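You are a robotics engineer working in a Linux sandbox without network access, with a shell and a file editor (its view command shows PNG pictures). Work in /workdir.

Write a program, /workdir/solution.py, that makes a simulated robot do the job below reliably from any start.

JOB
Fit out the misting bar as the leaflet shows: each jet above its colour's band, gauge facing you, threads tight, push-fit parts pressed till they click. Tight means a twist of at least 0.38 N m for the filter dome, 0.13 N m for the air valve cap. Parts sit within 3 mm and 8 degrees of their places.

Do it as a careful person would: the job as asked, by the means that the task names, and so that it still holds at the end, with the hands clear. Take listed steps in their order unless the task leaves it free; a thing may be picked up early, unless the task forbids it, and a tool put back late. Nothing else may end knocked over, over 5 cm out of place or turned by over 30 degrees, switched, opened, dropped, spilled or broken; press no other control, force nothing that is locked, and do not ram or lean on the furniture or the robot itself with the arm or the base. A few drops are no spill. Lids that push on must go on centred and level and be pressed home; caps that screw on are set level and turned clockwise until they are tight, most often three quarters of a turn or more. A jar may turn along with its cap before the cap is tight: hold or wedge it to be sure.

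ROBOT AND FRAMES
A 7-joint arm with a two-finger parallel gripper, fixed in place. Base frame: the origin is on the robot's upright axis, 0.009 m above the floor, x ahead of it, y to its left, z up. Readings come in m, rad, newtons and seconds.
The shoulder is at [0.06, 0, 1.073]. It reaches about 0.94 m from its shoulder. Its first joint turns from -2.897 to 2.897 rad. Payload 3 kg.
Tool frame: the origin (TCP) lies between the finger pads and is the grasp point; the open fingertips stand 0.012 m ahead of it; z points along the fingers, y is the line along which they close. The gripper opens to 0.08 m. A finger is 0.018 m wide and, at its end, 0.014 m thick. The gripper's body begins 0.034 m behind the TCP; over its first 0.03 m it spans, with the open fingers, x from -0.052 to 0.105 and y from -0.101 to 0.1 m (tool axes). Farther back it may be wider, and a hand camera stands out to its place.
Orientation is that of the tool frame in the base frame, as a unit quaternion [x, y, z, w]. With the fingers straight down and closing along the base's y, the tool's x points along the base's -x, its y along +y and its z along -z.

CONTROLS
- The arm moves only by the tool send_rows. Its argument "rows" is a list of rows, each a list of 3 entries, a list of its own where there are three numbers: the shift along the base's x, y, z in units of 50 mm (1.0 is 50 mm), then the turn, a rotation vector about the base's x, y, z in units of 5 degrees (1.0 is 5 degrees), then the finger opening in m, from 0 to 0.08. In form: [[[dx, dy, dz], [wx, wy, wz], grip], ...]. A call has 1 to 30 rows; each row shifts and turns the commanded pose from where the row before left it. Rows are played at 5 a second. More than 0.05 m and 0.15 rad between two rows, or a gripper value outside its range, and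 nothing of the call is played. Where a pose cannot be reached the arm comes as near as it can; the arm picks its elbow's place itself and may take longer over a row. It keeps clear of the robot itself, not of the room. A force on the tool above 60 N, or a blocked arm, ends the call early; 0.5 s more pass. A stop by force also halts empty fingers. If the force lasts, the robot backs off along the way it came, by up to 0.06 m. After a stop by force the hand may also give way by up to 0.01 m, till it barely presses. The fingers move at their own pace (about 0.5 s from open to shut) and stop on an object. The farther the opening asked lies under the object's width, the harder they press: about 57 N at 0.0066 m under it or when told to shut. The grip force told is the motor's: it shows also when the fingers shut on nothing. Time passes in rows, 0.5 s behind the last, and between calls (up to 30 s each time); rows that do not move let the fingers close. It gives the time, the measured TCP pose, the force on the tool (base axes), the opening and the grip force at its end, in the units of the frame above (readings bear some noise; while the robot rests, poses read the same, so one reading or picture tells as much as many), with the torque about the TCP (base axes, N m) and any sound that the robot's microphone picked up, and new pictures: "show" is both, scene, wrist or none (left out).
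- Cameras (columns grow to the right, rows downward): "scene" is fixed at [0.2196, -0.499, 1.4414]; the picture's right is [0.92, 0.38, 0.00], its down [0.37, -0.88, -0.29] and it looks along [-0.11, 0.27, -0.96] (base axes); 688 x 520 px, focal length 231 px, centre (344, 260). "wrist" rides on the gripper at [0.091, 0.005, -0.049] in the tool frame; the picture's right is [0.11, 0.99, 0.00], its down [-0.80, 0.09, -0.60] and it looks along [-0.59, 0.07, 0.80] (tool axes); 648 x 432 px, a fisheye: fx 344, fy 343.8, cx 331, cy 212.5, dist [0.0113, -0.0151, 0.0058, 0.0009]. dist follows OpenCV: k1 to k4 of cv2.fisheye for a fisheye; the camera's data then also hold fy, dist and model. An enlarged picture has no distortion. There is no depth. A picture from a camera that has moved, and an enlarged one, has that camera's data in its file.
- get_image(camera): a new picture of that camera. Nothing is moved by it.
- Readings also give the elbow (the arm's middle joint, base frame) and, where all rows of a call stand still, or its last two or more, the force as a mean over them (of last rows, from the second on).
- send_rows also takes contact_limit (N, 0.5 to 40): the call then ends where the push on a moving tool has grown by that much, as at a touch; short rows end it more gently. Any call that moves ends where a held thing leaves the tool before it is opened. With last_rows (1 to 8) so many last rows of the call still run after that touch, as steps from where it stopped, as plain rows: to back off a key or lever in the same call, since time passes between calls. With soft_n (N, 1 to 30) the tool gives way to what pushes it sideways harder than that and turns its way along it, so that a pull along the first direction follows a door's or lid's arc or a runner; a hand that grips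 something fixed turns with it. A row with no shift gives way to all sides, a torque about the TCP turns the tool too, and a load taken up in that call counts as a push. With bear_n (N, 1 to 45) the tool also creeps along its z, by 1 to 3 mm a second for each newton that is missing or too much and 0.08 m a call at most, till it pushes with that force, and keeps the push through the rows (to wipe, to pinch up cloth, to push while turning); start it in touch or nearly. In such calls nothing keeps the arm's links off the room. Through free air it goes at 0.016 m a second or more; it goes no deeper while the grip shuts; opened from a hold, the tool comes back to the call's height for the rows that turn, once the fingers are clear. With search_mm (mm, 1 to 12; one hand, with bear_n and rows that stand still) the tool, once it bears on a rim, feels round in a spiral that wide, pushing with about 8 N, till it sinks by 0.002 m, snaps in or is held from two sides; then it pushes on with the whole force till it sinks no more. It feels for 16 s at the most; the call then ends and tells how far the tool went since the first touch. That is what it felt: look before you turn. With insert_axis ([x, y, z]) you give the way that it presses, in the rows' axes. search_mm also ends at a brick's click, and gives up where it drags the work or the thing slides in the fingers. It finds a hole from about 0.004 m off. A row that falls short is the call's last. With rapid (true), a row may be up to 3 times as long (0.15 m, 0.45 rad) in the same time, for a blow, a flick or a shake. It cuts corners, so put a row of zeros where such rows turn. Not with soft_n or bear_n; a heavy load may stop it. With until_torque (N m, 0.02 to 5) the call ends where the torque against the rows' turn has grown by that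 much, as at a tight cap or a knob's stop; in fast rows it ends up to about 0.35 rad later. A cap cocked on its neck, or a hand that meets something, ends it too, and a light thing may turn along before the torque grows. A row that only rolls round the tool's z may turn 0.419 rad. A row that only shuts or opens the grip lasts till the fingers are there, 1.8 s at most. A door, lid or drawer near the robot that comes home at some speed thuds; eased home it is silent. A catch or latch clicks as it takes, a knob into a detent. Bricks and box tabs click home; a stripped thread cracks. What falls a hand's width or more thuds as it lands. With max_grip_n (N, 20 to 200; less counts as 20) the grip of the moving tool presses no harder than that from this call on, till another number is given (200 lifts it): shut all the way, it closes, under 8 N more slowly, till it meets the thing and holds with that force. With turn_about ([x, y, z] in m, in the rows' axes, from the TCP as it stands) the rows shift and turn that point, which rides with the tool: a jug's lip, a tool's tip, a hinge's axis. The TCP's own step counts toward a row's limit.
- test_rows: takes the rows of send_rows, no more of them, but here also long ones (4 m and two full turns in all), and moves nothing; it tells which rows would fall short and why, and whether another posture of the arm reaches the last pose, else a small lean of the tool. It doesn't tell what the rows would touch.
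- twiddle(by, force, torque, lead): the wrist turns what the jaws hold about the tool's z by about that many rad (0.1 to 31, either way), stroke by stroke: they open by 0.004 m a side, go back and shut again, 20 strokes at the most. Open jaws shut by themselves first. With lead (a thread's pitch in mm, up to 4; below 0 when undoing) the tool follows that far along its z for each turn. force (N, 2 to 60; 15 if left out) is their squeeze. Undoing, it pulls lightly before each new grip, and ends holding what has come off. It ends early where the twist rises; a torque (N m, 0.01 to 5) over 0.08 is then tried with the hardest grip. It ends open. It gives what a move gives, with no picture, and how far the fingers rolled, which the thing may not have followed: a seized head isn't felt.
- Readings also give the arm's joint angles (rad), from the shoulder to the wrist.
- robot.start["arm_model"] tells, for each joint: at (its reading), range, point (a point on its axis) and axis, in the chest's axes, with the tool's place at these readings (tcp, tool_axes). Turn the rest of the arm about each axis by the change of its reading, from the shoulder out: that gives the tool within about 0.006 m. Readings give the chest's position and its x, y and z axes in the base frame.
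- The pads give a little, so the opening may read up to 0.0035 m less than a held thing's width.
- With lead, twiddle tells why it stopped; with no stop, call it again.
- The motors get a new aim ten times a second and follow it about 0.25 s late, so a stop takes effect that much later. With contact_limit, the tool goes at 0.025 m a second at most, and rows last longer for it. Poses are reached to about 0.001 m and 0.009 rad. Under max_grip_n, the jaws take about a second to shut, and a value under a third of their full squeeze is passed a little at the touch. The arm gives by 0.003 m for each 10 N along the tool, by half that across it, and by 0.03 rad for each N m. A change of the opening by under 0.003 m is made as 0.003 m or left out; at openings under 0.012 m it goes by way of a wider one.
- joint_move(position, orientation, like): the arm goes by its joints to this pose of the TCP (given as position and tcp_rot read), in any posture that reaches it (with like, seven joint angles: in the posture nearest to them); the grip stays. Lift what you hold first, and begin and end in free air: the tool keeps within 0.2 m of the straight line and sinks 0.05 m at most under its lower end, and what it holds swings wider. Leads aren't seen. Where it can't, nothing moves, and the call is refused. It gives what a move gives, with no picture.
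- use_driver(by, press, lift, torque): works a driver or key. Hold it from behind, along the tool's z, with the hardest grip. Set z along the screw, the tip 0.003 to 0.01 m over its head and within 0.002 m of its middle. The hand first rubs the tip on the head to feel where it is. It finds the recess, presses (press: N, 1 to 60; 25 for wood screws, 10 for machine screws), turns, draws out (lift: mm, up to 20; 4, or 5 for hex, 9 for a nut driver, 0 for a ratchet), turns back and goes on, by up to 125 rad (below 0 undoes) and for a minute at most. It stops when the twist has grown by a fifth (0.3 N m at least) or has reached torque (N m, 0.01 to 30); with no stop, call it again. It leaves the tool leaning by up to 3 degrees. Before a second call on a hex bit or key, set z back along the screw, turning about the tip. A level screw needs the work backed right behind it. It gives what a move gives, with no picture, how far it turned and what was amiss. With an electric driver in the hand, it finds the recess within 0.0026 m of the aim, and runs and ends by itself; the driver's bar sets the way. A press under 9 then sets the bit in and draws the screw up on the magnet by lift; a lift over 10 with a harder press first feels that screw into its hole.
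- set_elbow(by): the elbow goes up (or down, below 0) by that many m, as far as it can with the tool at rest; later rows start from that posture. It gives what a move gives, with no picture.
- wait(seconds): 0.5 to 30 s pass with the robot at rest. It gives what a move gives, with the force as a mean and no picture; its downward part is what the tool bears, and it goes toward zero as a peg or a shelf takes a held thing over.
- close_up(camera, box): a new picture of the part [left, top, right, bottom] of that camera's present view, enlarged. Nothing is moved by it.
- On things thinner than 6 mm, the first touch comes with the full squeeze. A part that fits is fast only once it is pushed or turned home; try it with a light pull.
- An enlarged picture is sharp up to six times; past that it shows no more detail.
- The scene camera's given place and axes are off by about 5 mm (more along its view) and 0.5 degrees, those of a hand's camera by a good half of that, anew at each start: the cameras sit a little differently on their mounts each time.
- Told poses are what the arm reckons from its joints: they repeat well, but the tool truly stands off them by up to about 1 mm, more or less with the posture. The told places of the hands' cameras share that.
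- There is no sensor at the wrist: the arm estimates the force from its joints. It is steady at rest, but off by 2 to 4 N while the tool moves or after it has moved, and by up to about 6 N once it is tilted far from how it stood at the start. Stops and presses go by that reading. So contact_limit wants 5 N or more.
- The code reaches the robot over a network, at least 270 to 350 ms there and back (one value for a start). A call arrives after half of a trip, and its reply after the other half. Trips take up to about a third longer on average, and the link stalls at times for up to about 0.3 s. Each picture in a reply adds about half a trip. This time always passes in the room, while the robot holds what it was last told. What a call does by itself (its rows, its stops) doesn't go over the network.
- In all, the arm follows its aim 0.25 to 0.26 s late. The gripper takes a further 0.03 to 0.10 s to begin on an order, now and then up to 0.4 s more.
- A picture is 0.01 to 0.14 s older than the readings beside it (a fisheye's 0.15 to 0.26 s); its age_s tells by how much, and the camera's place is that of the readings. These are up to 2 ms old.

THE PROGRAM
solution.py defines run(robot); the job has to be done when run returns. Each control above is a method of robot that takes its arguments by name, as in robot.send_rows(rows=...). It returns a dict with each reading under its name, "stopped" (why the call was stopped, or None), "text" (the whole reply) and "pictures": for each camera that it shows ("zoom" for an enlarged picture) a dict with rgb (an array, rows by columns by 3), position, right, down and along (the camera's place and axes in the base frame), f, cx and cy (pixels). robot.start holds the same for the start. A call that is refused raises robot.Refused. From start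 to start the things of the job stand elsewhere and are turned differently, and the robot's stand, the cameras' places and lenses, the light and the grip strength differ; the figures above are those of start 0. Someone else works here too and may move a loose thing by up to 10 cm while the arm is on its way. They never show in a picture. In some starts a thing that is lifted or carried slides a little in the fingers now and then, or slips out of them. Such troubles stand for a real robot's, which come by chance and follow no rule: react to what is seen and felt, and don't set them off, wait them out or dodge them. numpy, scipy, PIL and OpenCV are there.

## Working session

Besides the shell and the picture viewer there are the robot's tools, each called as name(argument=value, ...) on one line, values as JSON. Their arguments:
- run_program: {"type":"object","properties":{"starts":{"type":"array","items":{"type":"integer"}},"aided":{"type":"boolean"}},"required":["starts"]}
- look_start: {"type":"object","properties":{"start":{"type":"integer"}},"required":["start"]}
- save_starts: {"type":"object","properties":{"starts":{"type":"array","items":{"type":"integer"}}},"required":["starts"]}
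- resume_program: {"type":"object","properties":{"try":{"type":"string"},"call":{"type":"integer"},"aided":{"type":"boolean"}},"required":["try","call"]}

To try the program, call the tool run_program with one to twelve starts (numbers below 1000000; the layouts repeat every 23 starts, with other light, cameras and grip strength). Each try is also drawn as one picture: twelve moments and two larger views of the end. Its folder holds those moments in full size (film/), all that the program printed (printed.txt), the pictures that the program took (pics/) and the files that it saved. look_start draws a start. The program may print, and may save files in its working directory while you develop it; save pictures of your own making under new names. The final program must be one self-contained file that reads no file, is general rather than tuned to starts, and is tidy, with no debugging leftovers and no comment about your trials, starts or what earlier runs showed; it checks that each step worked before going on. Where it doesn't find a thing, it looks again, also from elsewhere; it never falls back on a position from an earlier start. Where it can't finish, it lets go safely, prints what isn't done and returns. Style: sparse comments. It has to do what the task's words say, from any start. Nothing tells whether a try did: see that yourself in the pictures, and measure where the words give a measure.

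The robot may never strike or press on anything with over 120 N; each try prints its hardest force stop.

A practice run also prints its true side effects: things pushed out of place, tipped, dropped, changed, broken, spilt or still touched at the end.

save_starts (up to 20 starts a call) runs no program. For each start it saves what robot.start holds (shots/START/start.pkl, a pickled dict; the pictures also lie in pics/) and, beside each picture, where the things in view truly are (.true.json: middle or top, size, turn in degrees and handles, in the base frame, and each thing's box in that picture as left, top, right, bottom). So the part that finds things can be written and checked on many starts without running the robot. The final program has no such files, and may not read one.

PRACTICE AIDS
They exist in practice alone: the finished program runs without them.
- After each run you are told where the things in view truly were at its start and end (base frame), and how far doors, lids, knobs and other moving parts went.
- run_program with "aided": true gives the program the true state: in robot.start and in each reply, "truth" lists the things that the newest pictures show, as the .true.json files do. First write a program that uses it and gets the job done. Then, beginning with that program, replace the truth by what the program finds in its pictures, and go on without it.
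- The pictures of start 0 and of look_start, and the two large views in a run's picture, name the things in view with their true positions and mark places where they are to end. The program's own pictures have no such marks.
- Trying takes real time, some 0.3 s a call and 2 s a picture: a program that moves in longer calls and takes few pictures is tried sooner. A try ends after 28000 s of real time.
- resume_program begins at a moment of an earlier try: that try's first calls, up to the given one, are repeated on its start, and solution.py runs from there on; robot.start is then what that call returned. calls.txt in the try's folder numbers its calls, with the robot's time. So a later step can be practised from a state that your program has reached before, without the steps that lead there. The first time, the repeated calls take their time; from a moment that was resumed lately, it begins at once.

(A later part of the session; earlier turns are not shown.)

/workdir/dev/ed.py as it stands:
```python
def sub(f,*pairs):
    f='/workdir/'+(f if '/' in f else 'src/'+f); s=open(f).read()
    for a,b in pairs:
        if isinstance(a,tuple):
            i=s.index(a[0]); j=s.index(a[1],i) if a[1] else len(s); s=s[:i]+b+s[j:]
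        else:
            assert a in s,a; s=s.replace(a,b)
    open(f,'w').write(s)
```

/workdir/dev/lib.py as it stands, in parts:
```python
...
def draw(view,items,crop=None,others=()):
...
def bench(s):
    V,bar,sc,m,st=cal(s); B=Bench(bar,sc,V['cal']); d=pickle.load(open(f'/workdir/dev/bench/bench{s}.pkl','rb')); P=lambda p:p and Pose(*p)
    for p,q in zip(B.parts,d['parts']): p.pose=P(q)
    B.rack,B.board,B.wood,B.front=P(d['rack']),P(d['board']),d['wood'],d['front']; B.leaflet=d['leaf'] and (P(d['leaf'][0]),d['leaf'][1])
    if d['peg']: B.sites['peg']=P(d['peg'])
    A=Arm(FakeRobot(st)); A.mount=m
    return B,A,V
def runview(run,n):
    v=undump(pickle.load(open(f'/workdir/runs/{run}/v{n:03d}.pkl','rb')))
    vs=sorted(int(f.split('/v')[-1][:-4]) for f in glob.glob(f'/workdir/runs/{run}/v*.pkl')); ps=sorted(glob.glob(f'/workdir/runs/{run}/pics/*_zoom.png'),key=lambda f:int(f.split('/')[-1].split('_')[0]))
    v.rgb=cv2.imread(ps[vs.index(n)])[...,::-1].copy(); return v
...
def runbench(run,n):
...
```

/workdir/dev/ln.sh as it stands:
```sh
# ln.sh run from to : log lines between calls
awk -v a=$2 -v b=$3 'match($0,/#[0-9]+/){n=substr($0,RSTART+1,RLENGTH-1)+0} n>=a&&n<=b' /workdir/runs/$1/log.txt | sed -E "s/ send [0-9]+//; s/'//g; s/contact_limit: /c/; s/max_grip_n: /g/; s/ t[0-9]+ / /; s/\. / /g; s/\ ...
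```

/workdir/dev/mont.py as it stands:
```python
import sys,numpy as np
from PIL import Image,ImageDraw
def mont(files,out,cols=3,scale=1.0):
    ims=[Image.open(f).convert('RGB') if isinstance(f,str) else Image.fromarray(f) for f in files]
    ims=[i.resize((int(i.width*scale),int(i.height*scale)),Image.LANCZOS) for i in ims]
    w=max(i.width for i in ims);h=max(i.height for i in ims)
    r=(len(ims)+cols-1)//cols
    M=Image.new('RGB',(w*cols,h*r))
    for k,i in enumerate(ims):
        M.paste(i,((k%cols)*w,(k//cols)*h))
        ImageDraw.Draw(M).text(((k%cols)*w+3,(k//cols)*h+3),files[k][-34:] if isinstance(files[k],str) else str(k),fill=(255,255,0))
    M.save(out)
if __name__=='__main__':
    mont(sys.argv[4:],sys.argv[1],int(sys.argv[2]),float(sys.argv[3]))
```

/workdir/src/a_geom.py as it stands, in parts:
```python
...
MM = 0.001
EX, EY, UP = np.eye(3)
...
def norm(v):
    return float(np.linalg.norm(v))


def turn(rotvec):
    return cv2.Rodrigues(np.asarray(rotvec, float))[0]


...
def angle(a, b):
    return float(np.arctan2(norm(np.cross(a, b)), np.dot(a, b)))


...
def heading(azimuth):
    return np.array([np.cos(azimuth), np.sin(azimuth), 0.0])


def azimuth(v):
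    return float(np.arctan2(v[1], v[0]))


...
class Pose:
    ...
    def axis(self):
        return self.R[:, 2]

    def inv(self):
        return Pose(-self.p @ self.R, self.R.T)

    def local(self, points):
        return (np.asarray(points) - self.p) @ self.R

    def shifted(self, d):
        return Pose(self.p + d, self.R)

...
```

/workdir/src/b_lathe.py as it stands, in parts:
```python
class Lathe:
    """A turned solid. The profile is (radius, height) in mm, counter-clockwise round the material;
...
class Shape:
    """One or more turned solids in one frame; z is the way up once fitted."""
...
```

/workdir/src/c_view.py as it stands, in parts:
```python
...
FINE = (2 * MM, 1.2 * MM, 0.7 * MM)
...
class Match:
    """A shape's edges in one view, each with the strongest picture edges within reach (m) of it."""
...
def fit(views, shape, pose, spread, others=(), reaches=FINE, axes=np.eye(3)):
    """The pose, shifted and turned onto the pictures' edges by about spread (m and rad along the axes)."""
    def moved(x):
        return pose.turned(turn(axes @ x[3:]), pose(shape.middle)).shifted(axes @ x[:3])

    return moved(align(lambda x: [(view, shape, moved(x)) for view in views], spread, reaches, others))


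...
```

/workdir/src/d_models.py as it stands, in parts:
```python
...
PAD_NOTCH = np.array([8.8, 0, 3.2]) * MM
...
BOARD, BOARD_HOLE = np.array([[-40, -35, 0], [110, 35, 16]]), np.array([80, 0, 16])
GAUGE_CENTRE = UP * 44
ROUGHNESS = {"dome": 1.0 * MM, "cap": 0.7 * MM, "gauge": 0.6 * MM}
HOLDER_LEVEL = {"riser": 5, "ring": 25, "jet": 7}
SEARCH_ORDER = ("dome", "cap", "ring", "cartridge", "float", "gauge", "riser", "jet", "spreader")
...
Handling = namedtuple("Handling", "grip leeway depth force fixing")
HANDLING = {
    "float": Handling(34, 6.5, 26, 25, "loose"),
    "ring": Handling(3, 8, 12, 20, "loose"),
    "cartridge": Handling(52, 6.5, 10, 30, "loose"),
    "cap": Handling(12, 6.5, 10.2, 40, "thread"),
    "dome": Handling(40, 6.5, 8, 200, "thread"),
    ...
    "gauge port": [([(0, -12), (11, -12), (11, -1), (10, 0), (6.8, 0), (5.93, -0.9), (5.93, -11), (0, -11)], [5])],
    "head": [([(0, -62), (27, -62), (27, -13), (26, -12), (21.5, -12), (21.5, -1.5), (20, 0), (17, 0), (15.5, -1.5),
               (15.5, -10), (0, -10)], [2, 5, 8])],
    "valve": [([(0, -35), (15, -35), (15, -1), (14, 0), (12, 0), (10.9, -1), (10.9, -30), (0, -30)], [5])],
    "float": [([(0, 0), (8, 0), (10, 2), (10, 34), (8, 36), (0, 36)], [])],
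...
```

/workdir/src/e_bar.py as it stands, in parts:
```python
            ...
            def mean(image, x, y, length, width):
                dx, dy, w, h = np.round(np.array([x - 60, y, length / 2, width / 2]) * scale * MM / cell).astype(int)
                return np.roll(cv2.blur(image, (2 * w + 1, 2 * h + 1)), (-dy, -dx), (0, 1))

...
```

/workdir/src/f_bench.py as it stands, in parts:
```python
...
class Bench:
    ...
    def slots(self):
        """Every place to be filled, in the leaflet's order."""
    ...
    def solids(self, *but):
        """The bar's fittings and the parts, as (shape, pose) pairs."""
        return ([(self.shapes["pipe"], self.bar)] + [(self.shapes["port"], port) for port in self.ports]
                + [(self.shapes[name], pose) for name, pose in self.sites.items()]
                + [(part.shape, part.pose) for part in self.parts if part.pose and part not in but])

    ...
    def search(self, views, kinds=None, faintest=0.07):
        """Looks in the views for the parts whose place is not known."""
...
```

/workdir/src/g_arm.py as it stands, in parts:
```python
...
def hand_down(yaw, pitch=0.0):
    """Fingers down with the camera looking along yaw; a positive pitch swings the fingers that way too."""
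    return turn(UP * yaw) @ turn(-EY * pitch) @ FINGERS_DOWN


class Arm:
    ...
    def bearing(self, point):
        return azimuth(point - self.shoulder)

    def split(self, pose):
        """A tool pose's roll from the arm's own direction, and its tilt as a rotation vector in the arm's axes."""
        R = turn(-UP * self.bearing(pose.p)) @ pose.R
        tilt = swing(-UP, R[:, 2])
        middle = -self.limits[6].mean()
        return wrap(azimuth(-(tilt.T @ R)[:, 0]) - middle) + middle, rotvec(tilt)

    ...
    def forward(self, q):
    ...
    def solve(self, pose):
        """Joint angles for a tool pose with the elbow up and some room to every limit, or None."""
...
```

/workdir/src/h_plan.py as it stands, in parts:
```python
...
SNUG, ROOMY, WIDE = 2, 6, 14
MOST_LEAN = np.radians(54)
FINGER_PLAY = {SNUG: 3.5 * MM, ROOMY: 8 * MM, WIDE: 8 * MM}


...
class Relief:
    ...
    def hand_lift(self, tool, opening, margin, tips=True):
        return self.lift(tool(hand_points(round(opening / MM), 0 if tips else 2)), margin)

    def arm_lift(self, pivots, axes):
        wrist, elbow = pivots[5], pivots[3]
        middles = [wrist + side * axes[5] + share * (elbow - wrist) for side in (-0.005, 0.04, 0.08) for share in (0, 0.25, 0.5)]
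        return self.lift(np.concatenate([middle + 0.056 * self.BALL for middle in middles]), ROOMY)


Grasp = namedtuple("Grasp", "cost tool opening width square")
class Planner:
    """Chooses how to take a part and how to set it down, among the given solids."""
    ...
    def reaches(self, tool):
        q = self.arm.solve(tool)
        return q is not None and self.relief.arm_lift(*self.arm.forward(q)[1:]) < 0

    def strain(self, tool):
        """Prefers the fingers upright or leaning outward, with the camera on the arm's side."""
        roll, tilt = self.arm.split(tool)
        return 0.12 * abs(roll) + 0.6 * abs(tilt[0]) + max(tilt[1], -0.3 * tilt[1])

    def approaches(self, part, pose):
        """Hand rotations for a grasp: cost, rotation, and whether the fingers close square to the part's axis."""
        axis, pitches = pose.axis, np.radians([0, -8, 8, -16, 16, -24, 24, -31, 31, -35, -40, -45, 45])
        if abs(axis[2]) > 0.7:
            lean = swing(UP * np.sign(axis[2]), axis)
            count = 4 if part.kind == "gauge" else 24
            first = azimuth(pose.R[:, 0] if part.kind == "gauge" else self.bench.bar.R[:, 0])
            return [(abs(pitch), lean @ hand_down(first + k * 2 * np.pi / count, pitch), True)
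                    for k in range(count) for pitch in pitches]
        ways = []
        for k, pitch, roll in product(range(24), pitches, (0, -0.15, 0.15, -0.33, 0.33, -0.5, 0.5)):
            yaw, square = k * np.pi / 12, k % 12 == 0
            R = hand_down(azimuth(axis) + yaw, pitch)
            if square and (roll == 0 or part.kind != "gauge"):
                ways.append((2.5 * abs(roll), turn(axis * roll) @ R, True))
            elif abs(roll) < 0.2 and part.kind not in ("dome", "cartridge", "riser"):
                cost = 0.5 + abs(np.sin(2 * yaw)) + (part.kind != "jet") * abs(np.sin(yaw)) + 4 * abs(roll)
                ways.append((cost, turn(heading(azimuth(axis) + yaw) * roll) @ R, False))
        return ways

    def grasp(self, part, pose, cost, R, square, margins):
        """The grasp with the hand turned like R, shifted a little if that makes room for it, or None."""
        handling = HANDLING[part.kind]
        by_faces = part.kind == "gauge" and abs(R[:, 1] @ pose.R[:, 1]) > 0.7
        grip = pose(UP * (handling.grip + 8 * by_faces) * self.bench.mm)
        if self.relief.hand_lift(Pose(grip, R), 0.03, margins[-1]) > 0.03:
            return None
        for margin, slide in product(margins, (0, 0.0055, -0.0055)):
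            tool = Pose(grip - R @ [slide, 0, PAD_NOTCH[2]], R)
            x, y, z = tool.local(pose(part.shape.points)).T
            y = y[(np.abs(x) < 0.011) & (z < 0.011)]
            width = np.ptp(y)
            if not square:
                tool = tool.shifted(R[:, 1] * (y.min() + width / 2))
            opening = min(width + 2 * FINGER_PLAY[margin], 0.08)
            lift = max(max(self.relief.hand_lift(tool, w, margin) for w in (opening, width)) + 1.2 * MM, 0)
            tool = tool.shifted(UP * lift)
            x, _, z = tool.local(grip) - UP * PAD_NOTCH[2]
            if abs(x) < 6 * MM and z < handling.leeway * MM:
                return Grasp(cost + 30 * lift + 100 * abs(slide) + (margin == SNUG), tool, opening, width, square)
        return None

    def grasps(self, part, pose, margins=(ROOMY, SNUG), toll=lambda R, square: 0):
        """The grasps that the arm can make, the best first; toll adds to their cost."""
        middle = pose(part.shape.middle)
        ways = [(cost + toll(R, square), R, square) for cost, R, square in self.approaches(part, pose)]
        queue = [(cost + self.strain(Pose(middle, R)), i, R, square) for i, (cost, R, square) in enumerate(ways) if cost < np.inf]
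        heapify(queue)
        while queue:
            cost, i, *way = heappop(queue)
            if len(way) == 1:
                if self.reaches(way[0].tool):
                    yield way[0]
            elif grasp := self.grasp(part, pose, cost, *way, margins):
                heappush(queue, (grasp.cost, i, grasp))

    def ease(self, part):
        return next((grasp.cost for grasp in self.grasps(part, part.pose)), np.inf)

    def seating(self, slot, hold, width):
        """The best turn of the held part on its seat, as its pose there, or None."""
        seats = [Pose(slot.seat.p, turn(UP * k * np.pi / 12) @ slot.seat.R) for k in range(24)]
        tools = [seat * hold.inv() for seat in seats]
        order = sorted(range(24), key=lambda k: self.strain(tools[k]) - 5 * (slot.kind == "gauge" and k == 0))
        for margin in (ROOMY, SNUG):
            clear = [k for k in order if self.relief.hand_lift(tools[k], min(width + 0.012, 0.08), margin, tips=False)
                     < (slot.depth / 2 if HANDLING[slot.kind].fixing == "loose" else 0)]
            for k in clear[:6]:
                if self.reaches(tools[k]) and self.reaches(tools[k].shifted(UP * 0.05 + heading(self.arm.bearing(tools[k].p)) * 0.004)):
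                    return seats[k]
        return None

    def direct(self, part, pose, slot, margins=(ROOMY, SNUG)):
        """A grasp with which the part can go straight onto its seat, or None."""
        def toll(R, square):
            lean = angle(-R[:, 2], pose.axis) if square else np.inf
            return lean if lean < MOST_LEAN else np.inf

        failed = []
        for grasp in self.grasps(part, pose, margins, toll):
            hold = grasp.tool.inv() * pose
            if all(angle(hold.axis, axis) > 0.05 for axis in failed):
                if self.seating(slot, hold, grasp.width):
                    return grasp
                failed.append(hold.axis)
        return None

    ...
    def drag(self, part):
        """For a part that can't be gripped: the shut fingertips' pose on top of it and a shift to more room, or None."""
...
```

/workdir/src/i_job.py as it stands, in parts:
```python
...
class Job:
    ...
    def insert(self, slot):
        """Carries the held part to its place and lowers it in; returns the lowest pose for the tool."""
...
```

View /tmp/m.png

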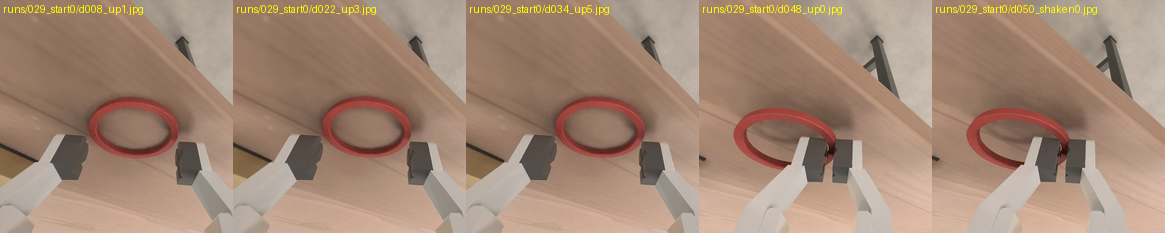

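```bash
cd /workdir
cat > /tmp/a.py <<'EOF'
import sys,re; sys.path.insert(0,'/workdir/dev')
from lib import *
D=[]
for s in (0,2,7,8,12,13,21,22):
    run=f'023_start{s}'; B,A=runbench(run,int(sorted(glob.glob(f'runs/{run}/s*.pkl'))[0][-7:-4])); seen=set()
    for l in open(f'runs/{run}/log.txt'):
        if l.startswith('=='): kind=re.search(r'slot \d+ (?:\w+ (?=jet))?(\w+)',l)[1]
        if 'mouth#' in l and kind in('ring','cartridge','dome') and kind not in seen:
            seen.add(kind); n=int(re.search(r'#(\d+)',l)[1]); h=B.sites['head']; S=B.slots()
            o=[(B.shapes[kind],h.shifted(UP*(.007+(50*B.mm if kind=='dome' else 0))))]+[(B.shapes['pipe'],B.bar)]
            if kind!='ring' and s not in(21,22): o.append((B.shapes['ring'],S[1].seat))
            if kind=='dome': o.append((B.shapes['cartridge'],S[2].seat))
            D.append((s,kind,runview(run,n),B,h,o))
def mk(x,sc):
    R,c0,sh,rn,c1,top,rb,c2=x
    return Shape(Lathe([(0,-62),(R,-62),(R,sh-c0),(R-c0,sh),(rn,sh),(rn,top-c1),(rn-c1,top),(rb+c2,top),(rb,top-c2),(rb,-10),(0,-10)],[2,5,8],scale=sc))
x=np.array([27,1,-12,21.5,1.5,0,15.5,1.5])
def sc_(x):
    T=[]
    for s,k,v,B,h,o in D:
        m=Match(v,mk(x,B.mm/MM),h,1.2*MM,o); T.append((np.sqrt(m.weight)*np.exp(-.5*(m.offset*m.pixel/.35/MM)**2)).max(1).mean())
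    return np.mean(T)
for step in (.4,.2):
    b=sc_(x)
    for i in range(8):
        for sg in (1,-1):
            while True:
                y=x.copy(); y[i]+=sg*step
                if min(y[[1,4,7]])<0.05: break
                c=sc_(y)
                if c<=b: break
                x,b=y,c
    print(x,b)
for rs in ((3*MM,)+FINE,FINE[1:]):
  for kind in ('ring','cartridge','dome'):
    E=np.array([(fit([v],mk(x,B.mm/MM),h,[1.2*MM,1.2*MM,.5*MM,1e-4,1e-4,1e-4],o,rs).p-h.p)@B.bar.R*1e3 for s,k,v,B,h,o in D if k==kind]); print(kind,E.mean(0).round(2),E.std(0).round(2))
cv2.imwrite('/tmp/m.png',np.hstack([cv2.resize(draw(v,[(mk(x,B.mm/MM),h)],None,o),(430,430)) for s,k,v,B,h,o in D if k=='ring'][-3:])[...,::-1])
EOF
python /tmp/a.py
```

```text
[ 26.6   0.2 -11.6  21.5   0.7   0.   15.5   0.7] 0.5561239351884066
[ 26.6   0.2 -11.6  21.5   0.9   0.   15.7   0.7] 0.5577974368259538
ring [-0.26  0.24 -0.26] [0.44 0.41 0.27]
cartridge [-0.11  0.12 -0.04] [0.36 0.36 0.22]
dome [-0.1  0.1  0.1] [0.56 0.39 0.2 ]
ring [-0.4   0.01 -0.12] [0.28 0.31 0.57]
cartridge [-0.11  0.12 -0.03] [0.35 0.35 0.21]
dome [-0.02  0.11  0.11] [0.44 0.35 0.21]
```

View /tmp/m.png

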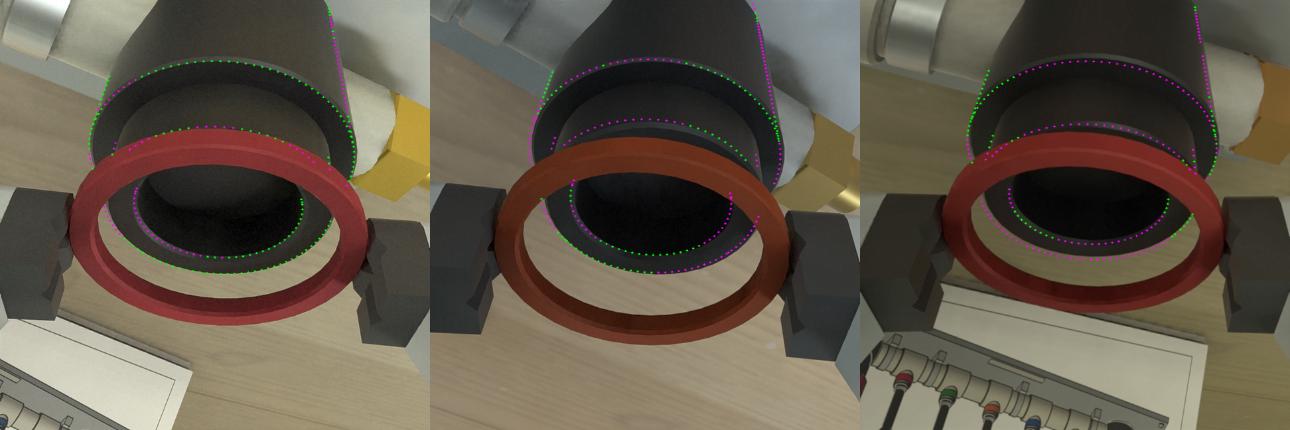

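```bash
cd /workdir/dev; python - <<'EOF'
from ed import sub
sub('d_models.py',(('    "head": [([(0, -62)','    "valve": [('),'''    "head": [([(0, -62), (26.7, -62), (26.7, -11.9), (26.4, -11.6), (21.5, -11.6), (21.5, -0.9), (20.6, 0), (16.3, 0),
               (15.6, -0.7), (15.6, -10), (0, -10)], [2, 5, 8])],
'''))
EOF
cd ..; sh dev/ln.sh 023_start12 126 131; cat > /tmp/a.py <<'EOF'
import sys,re; sys.path.insert(0,'/workdir/dev')
from lib import *
B,A=runbench('023_start8',399); p=[p for p in B.parts if p.name=='red jet'][0]; P=Planner(A,B,B.solids(p))
print(B.bar.local(A.shoulder),norm((p.pose.p-A.shoulder)[:2]),B.bar.local(B.leaflet[0].p),B.leaflet[1],np.degrees(azimuth(B.leaflet[0].R[:,0]@B.bar.R)))
n=0
for c,R,sq in P.approaches(p,p.pose):
    g=P.grasp(p,p.pose,c,R,sq,(SNUG,))
    t=Pose(p.pose(UP*.0165),R); q=A.solve(t)
    if q is not None and sq or g and A.solve(g.tool) is not None: n+=1; print(round(c,2),sq,bool(g),np.degrees(A.split(t)[0]).round(),np.degrees(A.split(t)[1]).round(),'lift %.0f'%(P.relief.hand_lift(t,.025,SNUG)*1e3),q is not None and 'arm %.0f'%(1e3*P.relief.arm_lift(*A.forward(q)[1:]))) if n<14 else 0
print(P.drag(p))
B,A=runbench('023_start8',33); p=[p for p in B.parts if p.name=='red jet'][0]; P=Planner(A,B,B.solids(p)); print(P.ease(p),B.bar.local(p.pose.p))
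B,A,V=bench(8); p=[p for p in B.parts if p.name=='red jet'][0]; P=Planner(A,B,B.solids(p)); print(P.ease(p),B.bar.local(p.pose.p),p.pose.axis@B.bar.R)
EOF
python /tmp/a.py
```

```text
 #126 {g30} [-131.5 3.2 113.5] F [-1 2 3] w28.1 g25.5 
 #127 [-130.2 0.5 114.5] F [ -2 6 -28] w28.1 g25.6 
SB advance arm did not get through (out of reach)
 #128 [-131.9 3.7 163.6] F [ 2 1 -2] w28.1 g25.0 
 hold#129 cartridge 0.86 d [-1.09 -0.11 2.06] rot [ 0.21 -4.27 0.01] grip [-1.1 -0.11 3.23]
 #130 [-316 -179.1 88.7] F [ 0 1 -0] w28.1 g25.1 
 #131 {g200} [-316 -179.1 88.8] F [0 1 0] w38.2 g0.0 
[ 0.0987 -0.7135  0.3267] 0.8807946507903922 [-0.2445  0.2249  0.    ] 0.432 -13.000000000000004
None
inf [0.2719 0.1501 0.0084]
2.860060879172745 [0.2714 0.1508 0.0083] [ 0.9344 -0.3563 -0.0003]
```

```bash
cd /workdir; cat > /tmp/a.py <<'EOF'
import sys,re; sys.path.insert(0,'/workdir/dev')
from lib import *
for k in (8,31,0,23,2,25):
    th={}
    for c in ('scene','wrist'):
        for t in json.load(open(f'/workdir/shots/{k}/pics/000_{c}.true.json'))['things']: th[tuple(t['centre'])]=t['name']
    d=sorted((round(norm(np.array(c)-[.06,0,1.073]),4),n,c) for c,n in th.items())[-2:]; print(k,d)
B,A=runbench('023_start8',399); print(A.limits[3],A.limits[5],np.linalg.norm(np.diff(A.pivots[[1,3,5]],axis=0),axis=1),A.rest_tool.local(A.pivots[5]))
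for pitch in (30,40,45,50,55,60,70):
    for r in np.arange(.92,.7,-.001):
        if A.solve(Pose([.06+r,0,B.level+.012],hand_down(np.pi,-np.radians(pitch)))) is not None: print(pitch,round(r,3),end='; '); break
EOF
python /tmp/a.py
```

```text
8 [(0.8433, 'mist spreader', (0.152, 0.776, 0.756)), (0.934, 'red jet', (0.734, 0.563, 0.755))]
31 [(0.8433, 'mist spreader', (0.152, 0.776, 0.756)), (0.934, 'red jet', (0.734, 0.563, 0.755))]
0 [(0.8701, 'air valve cap', (0.309, -0.766, 0.744)), (0.9086, 'green jet', (0.554, -0.686, 0.74))]
23 [(0.8703, 'air valve cap', (0.31, -0.766, 0.744)), (0.9091, 'green jet', (0.555, -0.686, 0.74))]
2 [(0.8427, 'mist riser', (0.692, 0.479, 0.788)), (0.8826, 'blue jet', (0.788, 0.382, 0.752))]
25 [(0.8427, 'mist riser', (0.692, 0.479, 0.788)), (0.8826, 'blue jet', (0.788, 0.382, 0.752))]
[0.1047 3.0369] [-0.576   3.1241] [0.3266 0.3927] [ 0.0532 -0.0701 -0.207 ]
30 0.873; 40 0.884; 45 0.886; 50 0.886; 55 0.884; 60 0.879; 
```

```bash
cd /workdir/dev; python - <<'EOF'
from ed import sub
sub('h_plan.py',
(("        seats = [Pose(slot.seat.p, turn(UP * k * np.pi / 12)","    def direct("),'''        def cost(yaw, margin):
            off_face = 0.3 * abs(yaw) + 5 * (yaw != 0)
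            return self.strain(seats[yaw] * hold.inv()) + 0.5 * (margin == SNUG) + off_face * (slot.kind == "gauge")

        seats = {yaw: Pose(slot.seat.p, turn(UP * yaw) @ slot.seat.R) for yaw in np.arange(-12, 12) * np.pi / 12}
        drop = {"float": slot.depth / 2, "ring": slot.depth}.get(slot.kind, 0)
        for yaw, margin in sorted(product(seats, (ROOMY, SNUG)), key=lambda way: cost(*way)):
            tool = seats[yaw] * hold.inv()
            hover = tool.shifted(UP * 0.05 + heading(self.arm.bearing(tool.p)) * 0.004)
            if (self.relief.hand_lift(tool, min(width + 0.012, 0.08), margin, tips=False) < drop
                    and self.reaches(tool) and self.reaches(hover)):
                return seats[yaw]
        return None

'''),
("""            return [(abs(pitch), lean @ hand_down(first + k * 2 * np.pi / count, pitch), True)
                    for k in range(count) for pitch in pitches]
""","""            ways = [(abs(pitch), lean @ hand_down(first + k * 2 * np.pi / count, pitch), True)
                    for k in range(count) for pitch in pitches]
            return ways + [(-0.5, R, False) for cost, R, _ in ways if part.kind == "ring" and cost == 0]
"""),
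(('''    def grasp(self, part''','''    def grasps('''),'''    def grasp(self, part, pose, cost, R, square, margins):
        """The grasp with the hand turned like R, shifted a little if that makes room for it, or None."""
        handling, mm = HANDLING[part.kind], self.bench.mm
        by_faces = part.kind == "gauge" and abs(R[:, 1] @ pose.R[:, 1]) > 0.7
        by_wall = part.kind == "ring" and not square
        grip = pose(UP * (handling.grip + 8 * by_faces) * mm)
        if self.relief.hand_lift(Pose(grip, R), 2 * part.shape.radius, margins[-1]) > 0.03:
            return None
        stretch = heading(self.arm.bearing(grip)) * 5 * MM * (norm(grip - self.arm.shoulder) > FULL_REACH - 0.02)
        shifts = [EY * RING_WALL * mm, -EY * RING_WALL * mm] if by_wall else [0 * EX, 5.5 * MM * EX, -5.5 * MM * EX]
        for margin, shift in product(margins, shifts):
            tool = Pose(grip - stretch - R @ (shift + UP * PAD_NOTCH[2]), R)
            x, y, z = tool.local(pose(part.shape.points)).T
            y = y[(np.abs(x) < 0.011) & (z < 0.011) & (np.abs(y) < (0.012 if by_wall else 1))]
            width = np.ptp(y)
            if not square:
                tool = tool.shifted(R[:, 1] * (y.min() + width / 2))
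            opening = min(width + 2 * FINGER_PLAY[margin], 0.08)
            lift = max(self.relief.hand_lift(tool, w, margin) for w in (opening, width))
            lift = max(lift + (-0.8 if by_wall else 1.2) * MM, 0)
            tool = tool.shifted(UP * lift)
            x, _, z = tool.local(grip) - UP * PAD_NOTCH[2]
            if abs(x) < 6 * MM and z < (9 if by_wall else handling.leeway) * MM:
                return Grasp(cost + 30 * lift + 100 * abs(shift[0]) + (margin == SNUG), tool, opening, width, square)
        return None

'''),
("MOST_LEAN = np.radians(54)\n","MOST_LEAN = np.radians(54)\nFULL_REACH = 0.94\n"))
sub('d_models.py',('"ring": Handling(3, 8, 12, 20, "loose")','"ring": Handling(0.5, 5.5, 11.4, 20, "loose")'),("GAUGE_CENTRE = UP * 44\n","GAUGE_CENTRE = UP * 44\nRING_WALL = 24\n"))
EOF
cat > /tmp/a.py <<'EOF'
import sys,re; sys.path.insert(0,'/workdir/dev')
from lib import *
def show(A,g): return g and 'cost %.2f roll %.0f tilt %s sq %s w %.1f'%(g.cost,np.degrees(A.split(g.tool)[0]),np.degrees(A.split(g.tool)[1]).round(),g.square,g.width*1e3)
B,A=runbench('023_start8',399); p=[p for p in B.parts if p.name=='red jet'][0]; P=Planner(A,B,B.solids(p))
for g in islice(P.grasps(p,p.pose),4): print(show(A,g))
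B,A=runbench('023_start12',250); p=B.parts[5]; P=Planner(A,B,B.solids(p)); S=B.slots()[5]
g=P.direct(p,p.pose,S); st=P.seating(S,g.tool.inv()*p.pose,g.width); print(show(A,g),np.degrees(angle(st.R[:,1],S.seat.R[:,1])),np.degrees(angle(p.pose.R[:,1],S.seat.R[:,1])))
B,A=runbench('023_start0',75); p=B.parts[1]; P=Planner(A,B,B.solids(p)); S=B.slots()[1]
for po in (p.pose,Pose([.679,-.024,.7312]),Pose([.679,-.024,.7300]),Pose([.679,-.024,.7312],turn(EX*.02))):
    g=P.direct(p,po,S); print(show(A,g),g and (g.tool.p[2]-B.level))
B,A=runbench('023_start0',539); p=[p for p in B.parts if not p.fitted][0]; P=Planner(A,B,B.solids(p)); print(B.bar.local(p.pose(p.shape.middle)),norm((p.pose.p-A.shoulder)[:2]),P.ease(p),P.drag(p))
EOF
cd ..; python /tmp/a.py
```

```text
cost 0.05 roll 24 tilt [-0. -0.  0.] sq True w 42.1 45.0 134.5421084862634
cost 1.01 roll 2 tilt [-0.  0.  0.] sq True w 55.7 0.03037533212682464
None None
None None
None None
[-0.1794  0.0357  0.0178] 0.7847242849395604 inf None
```

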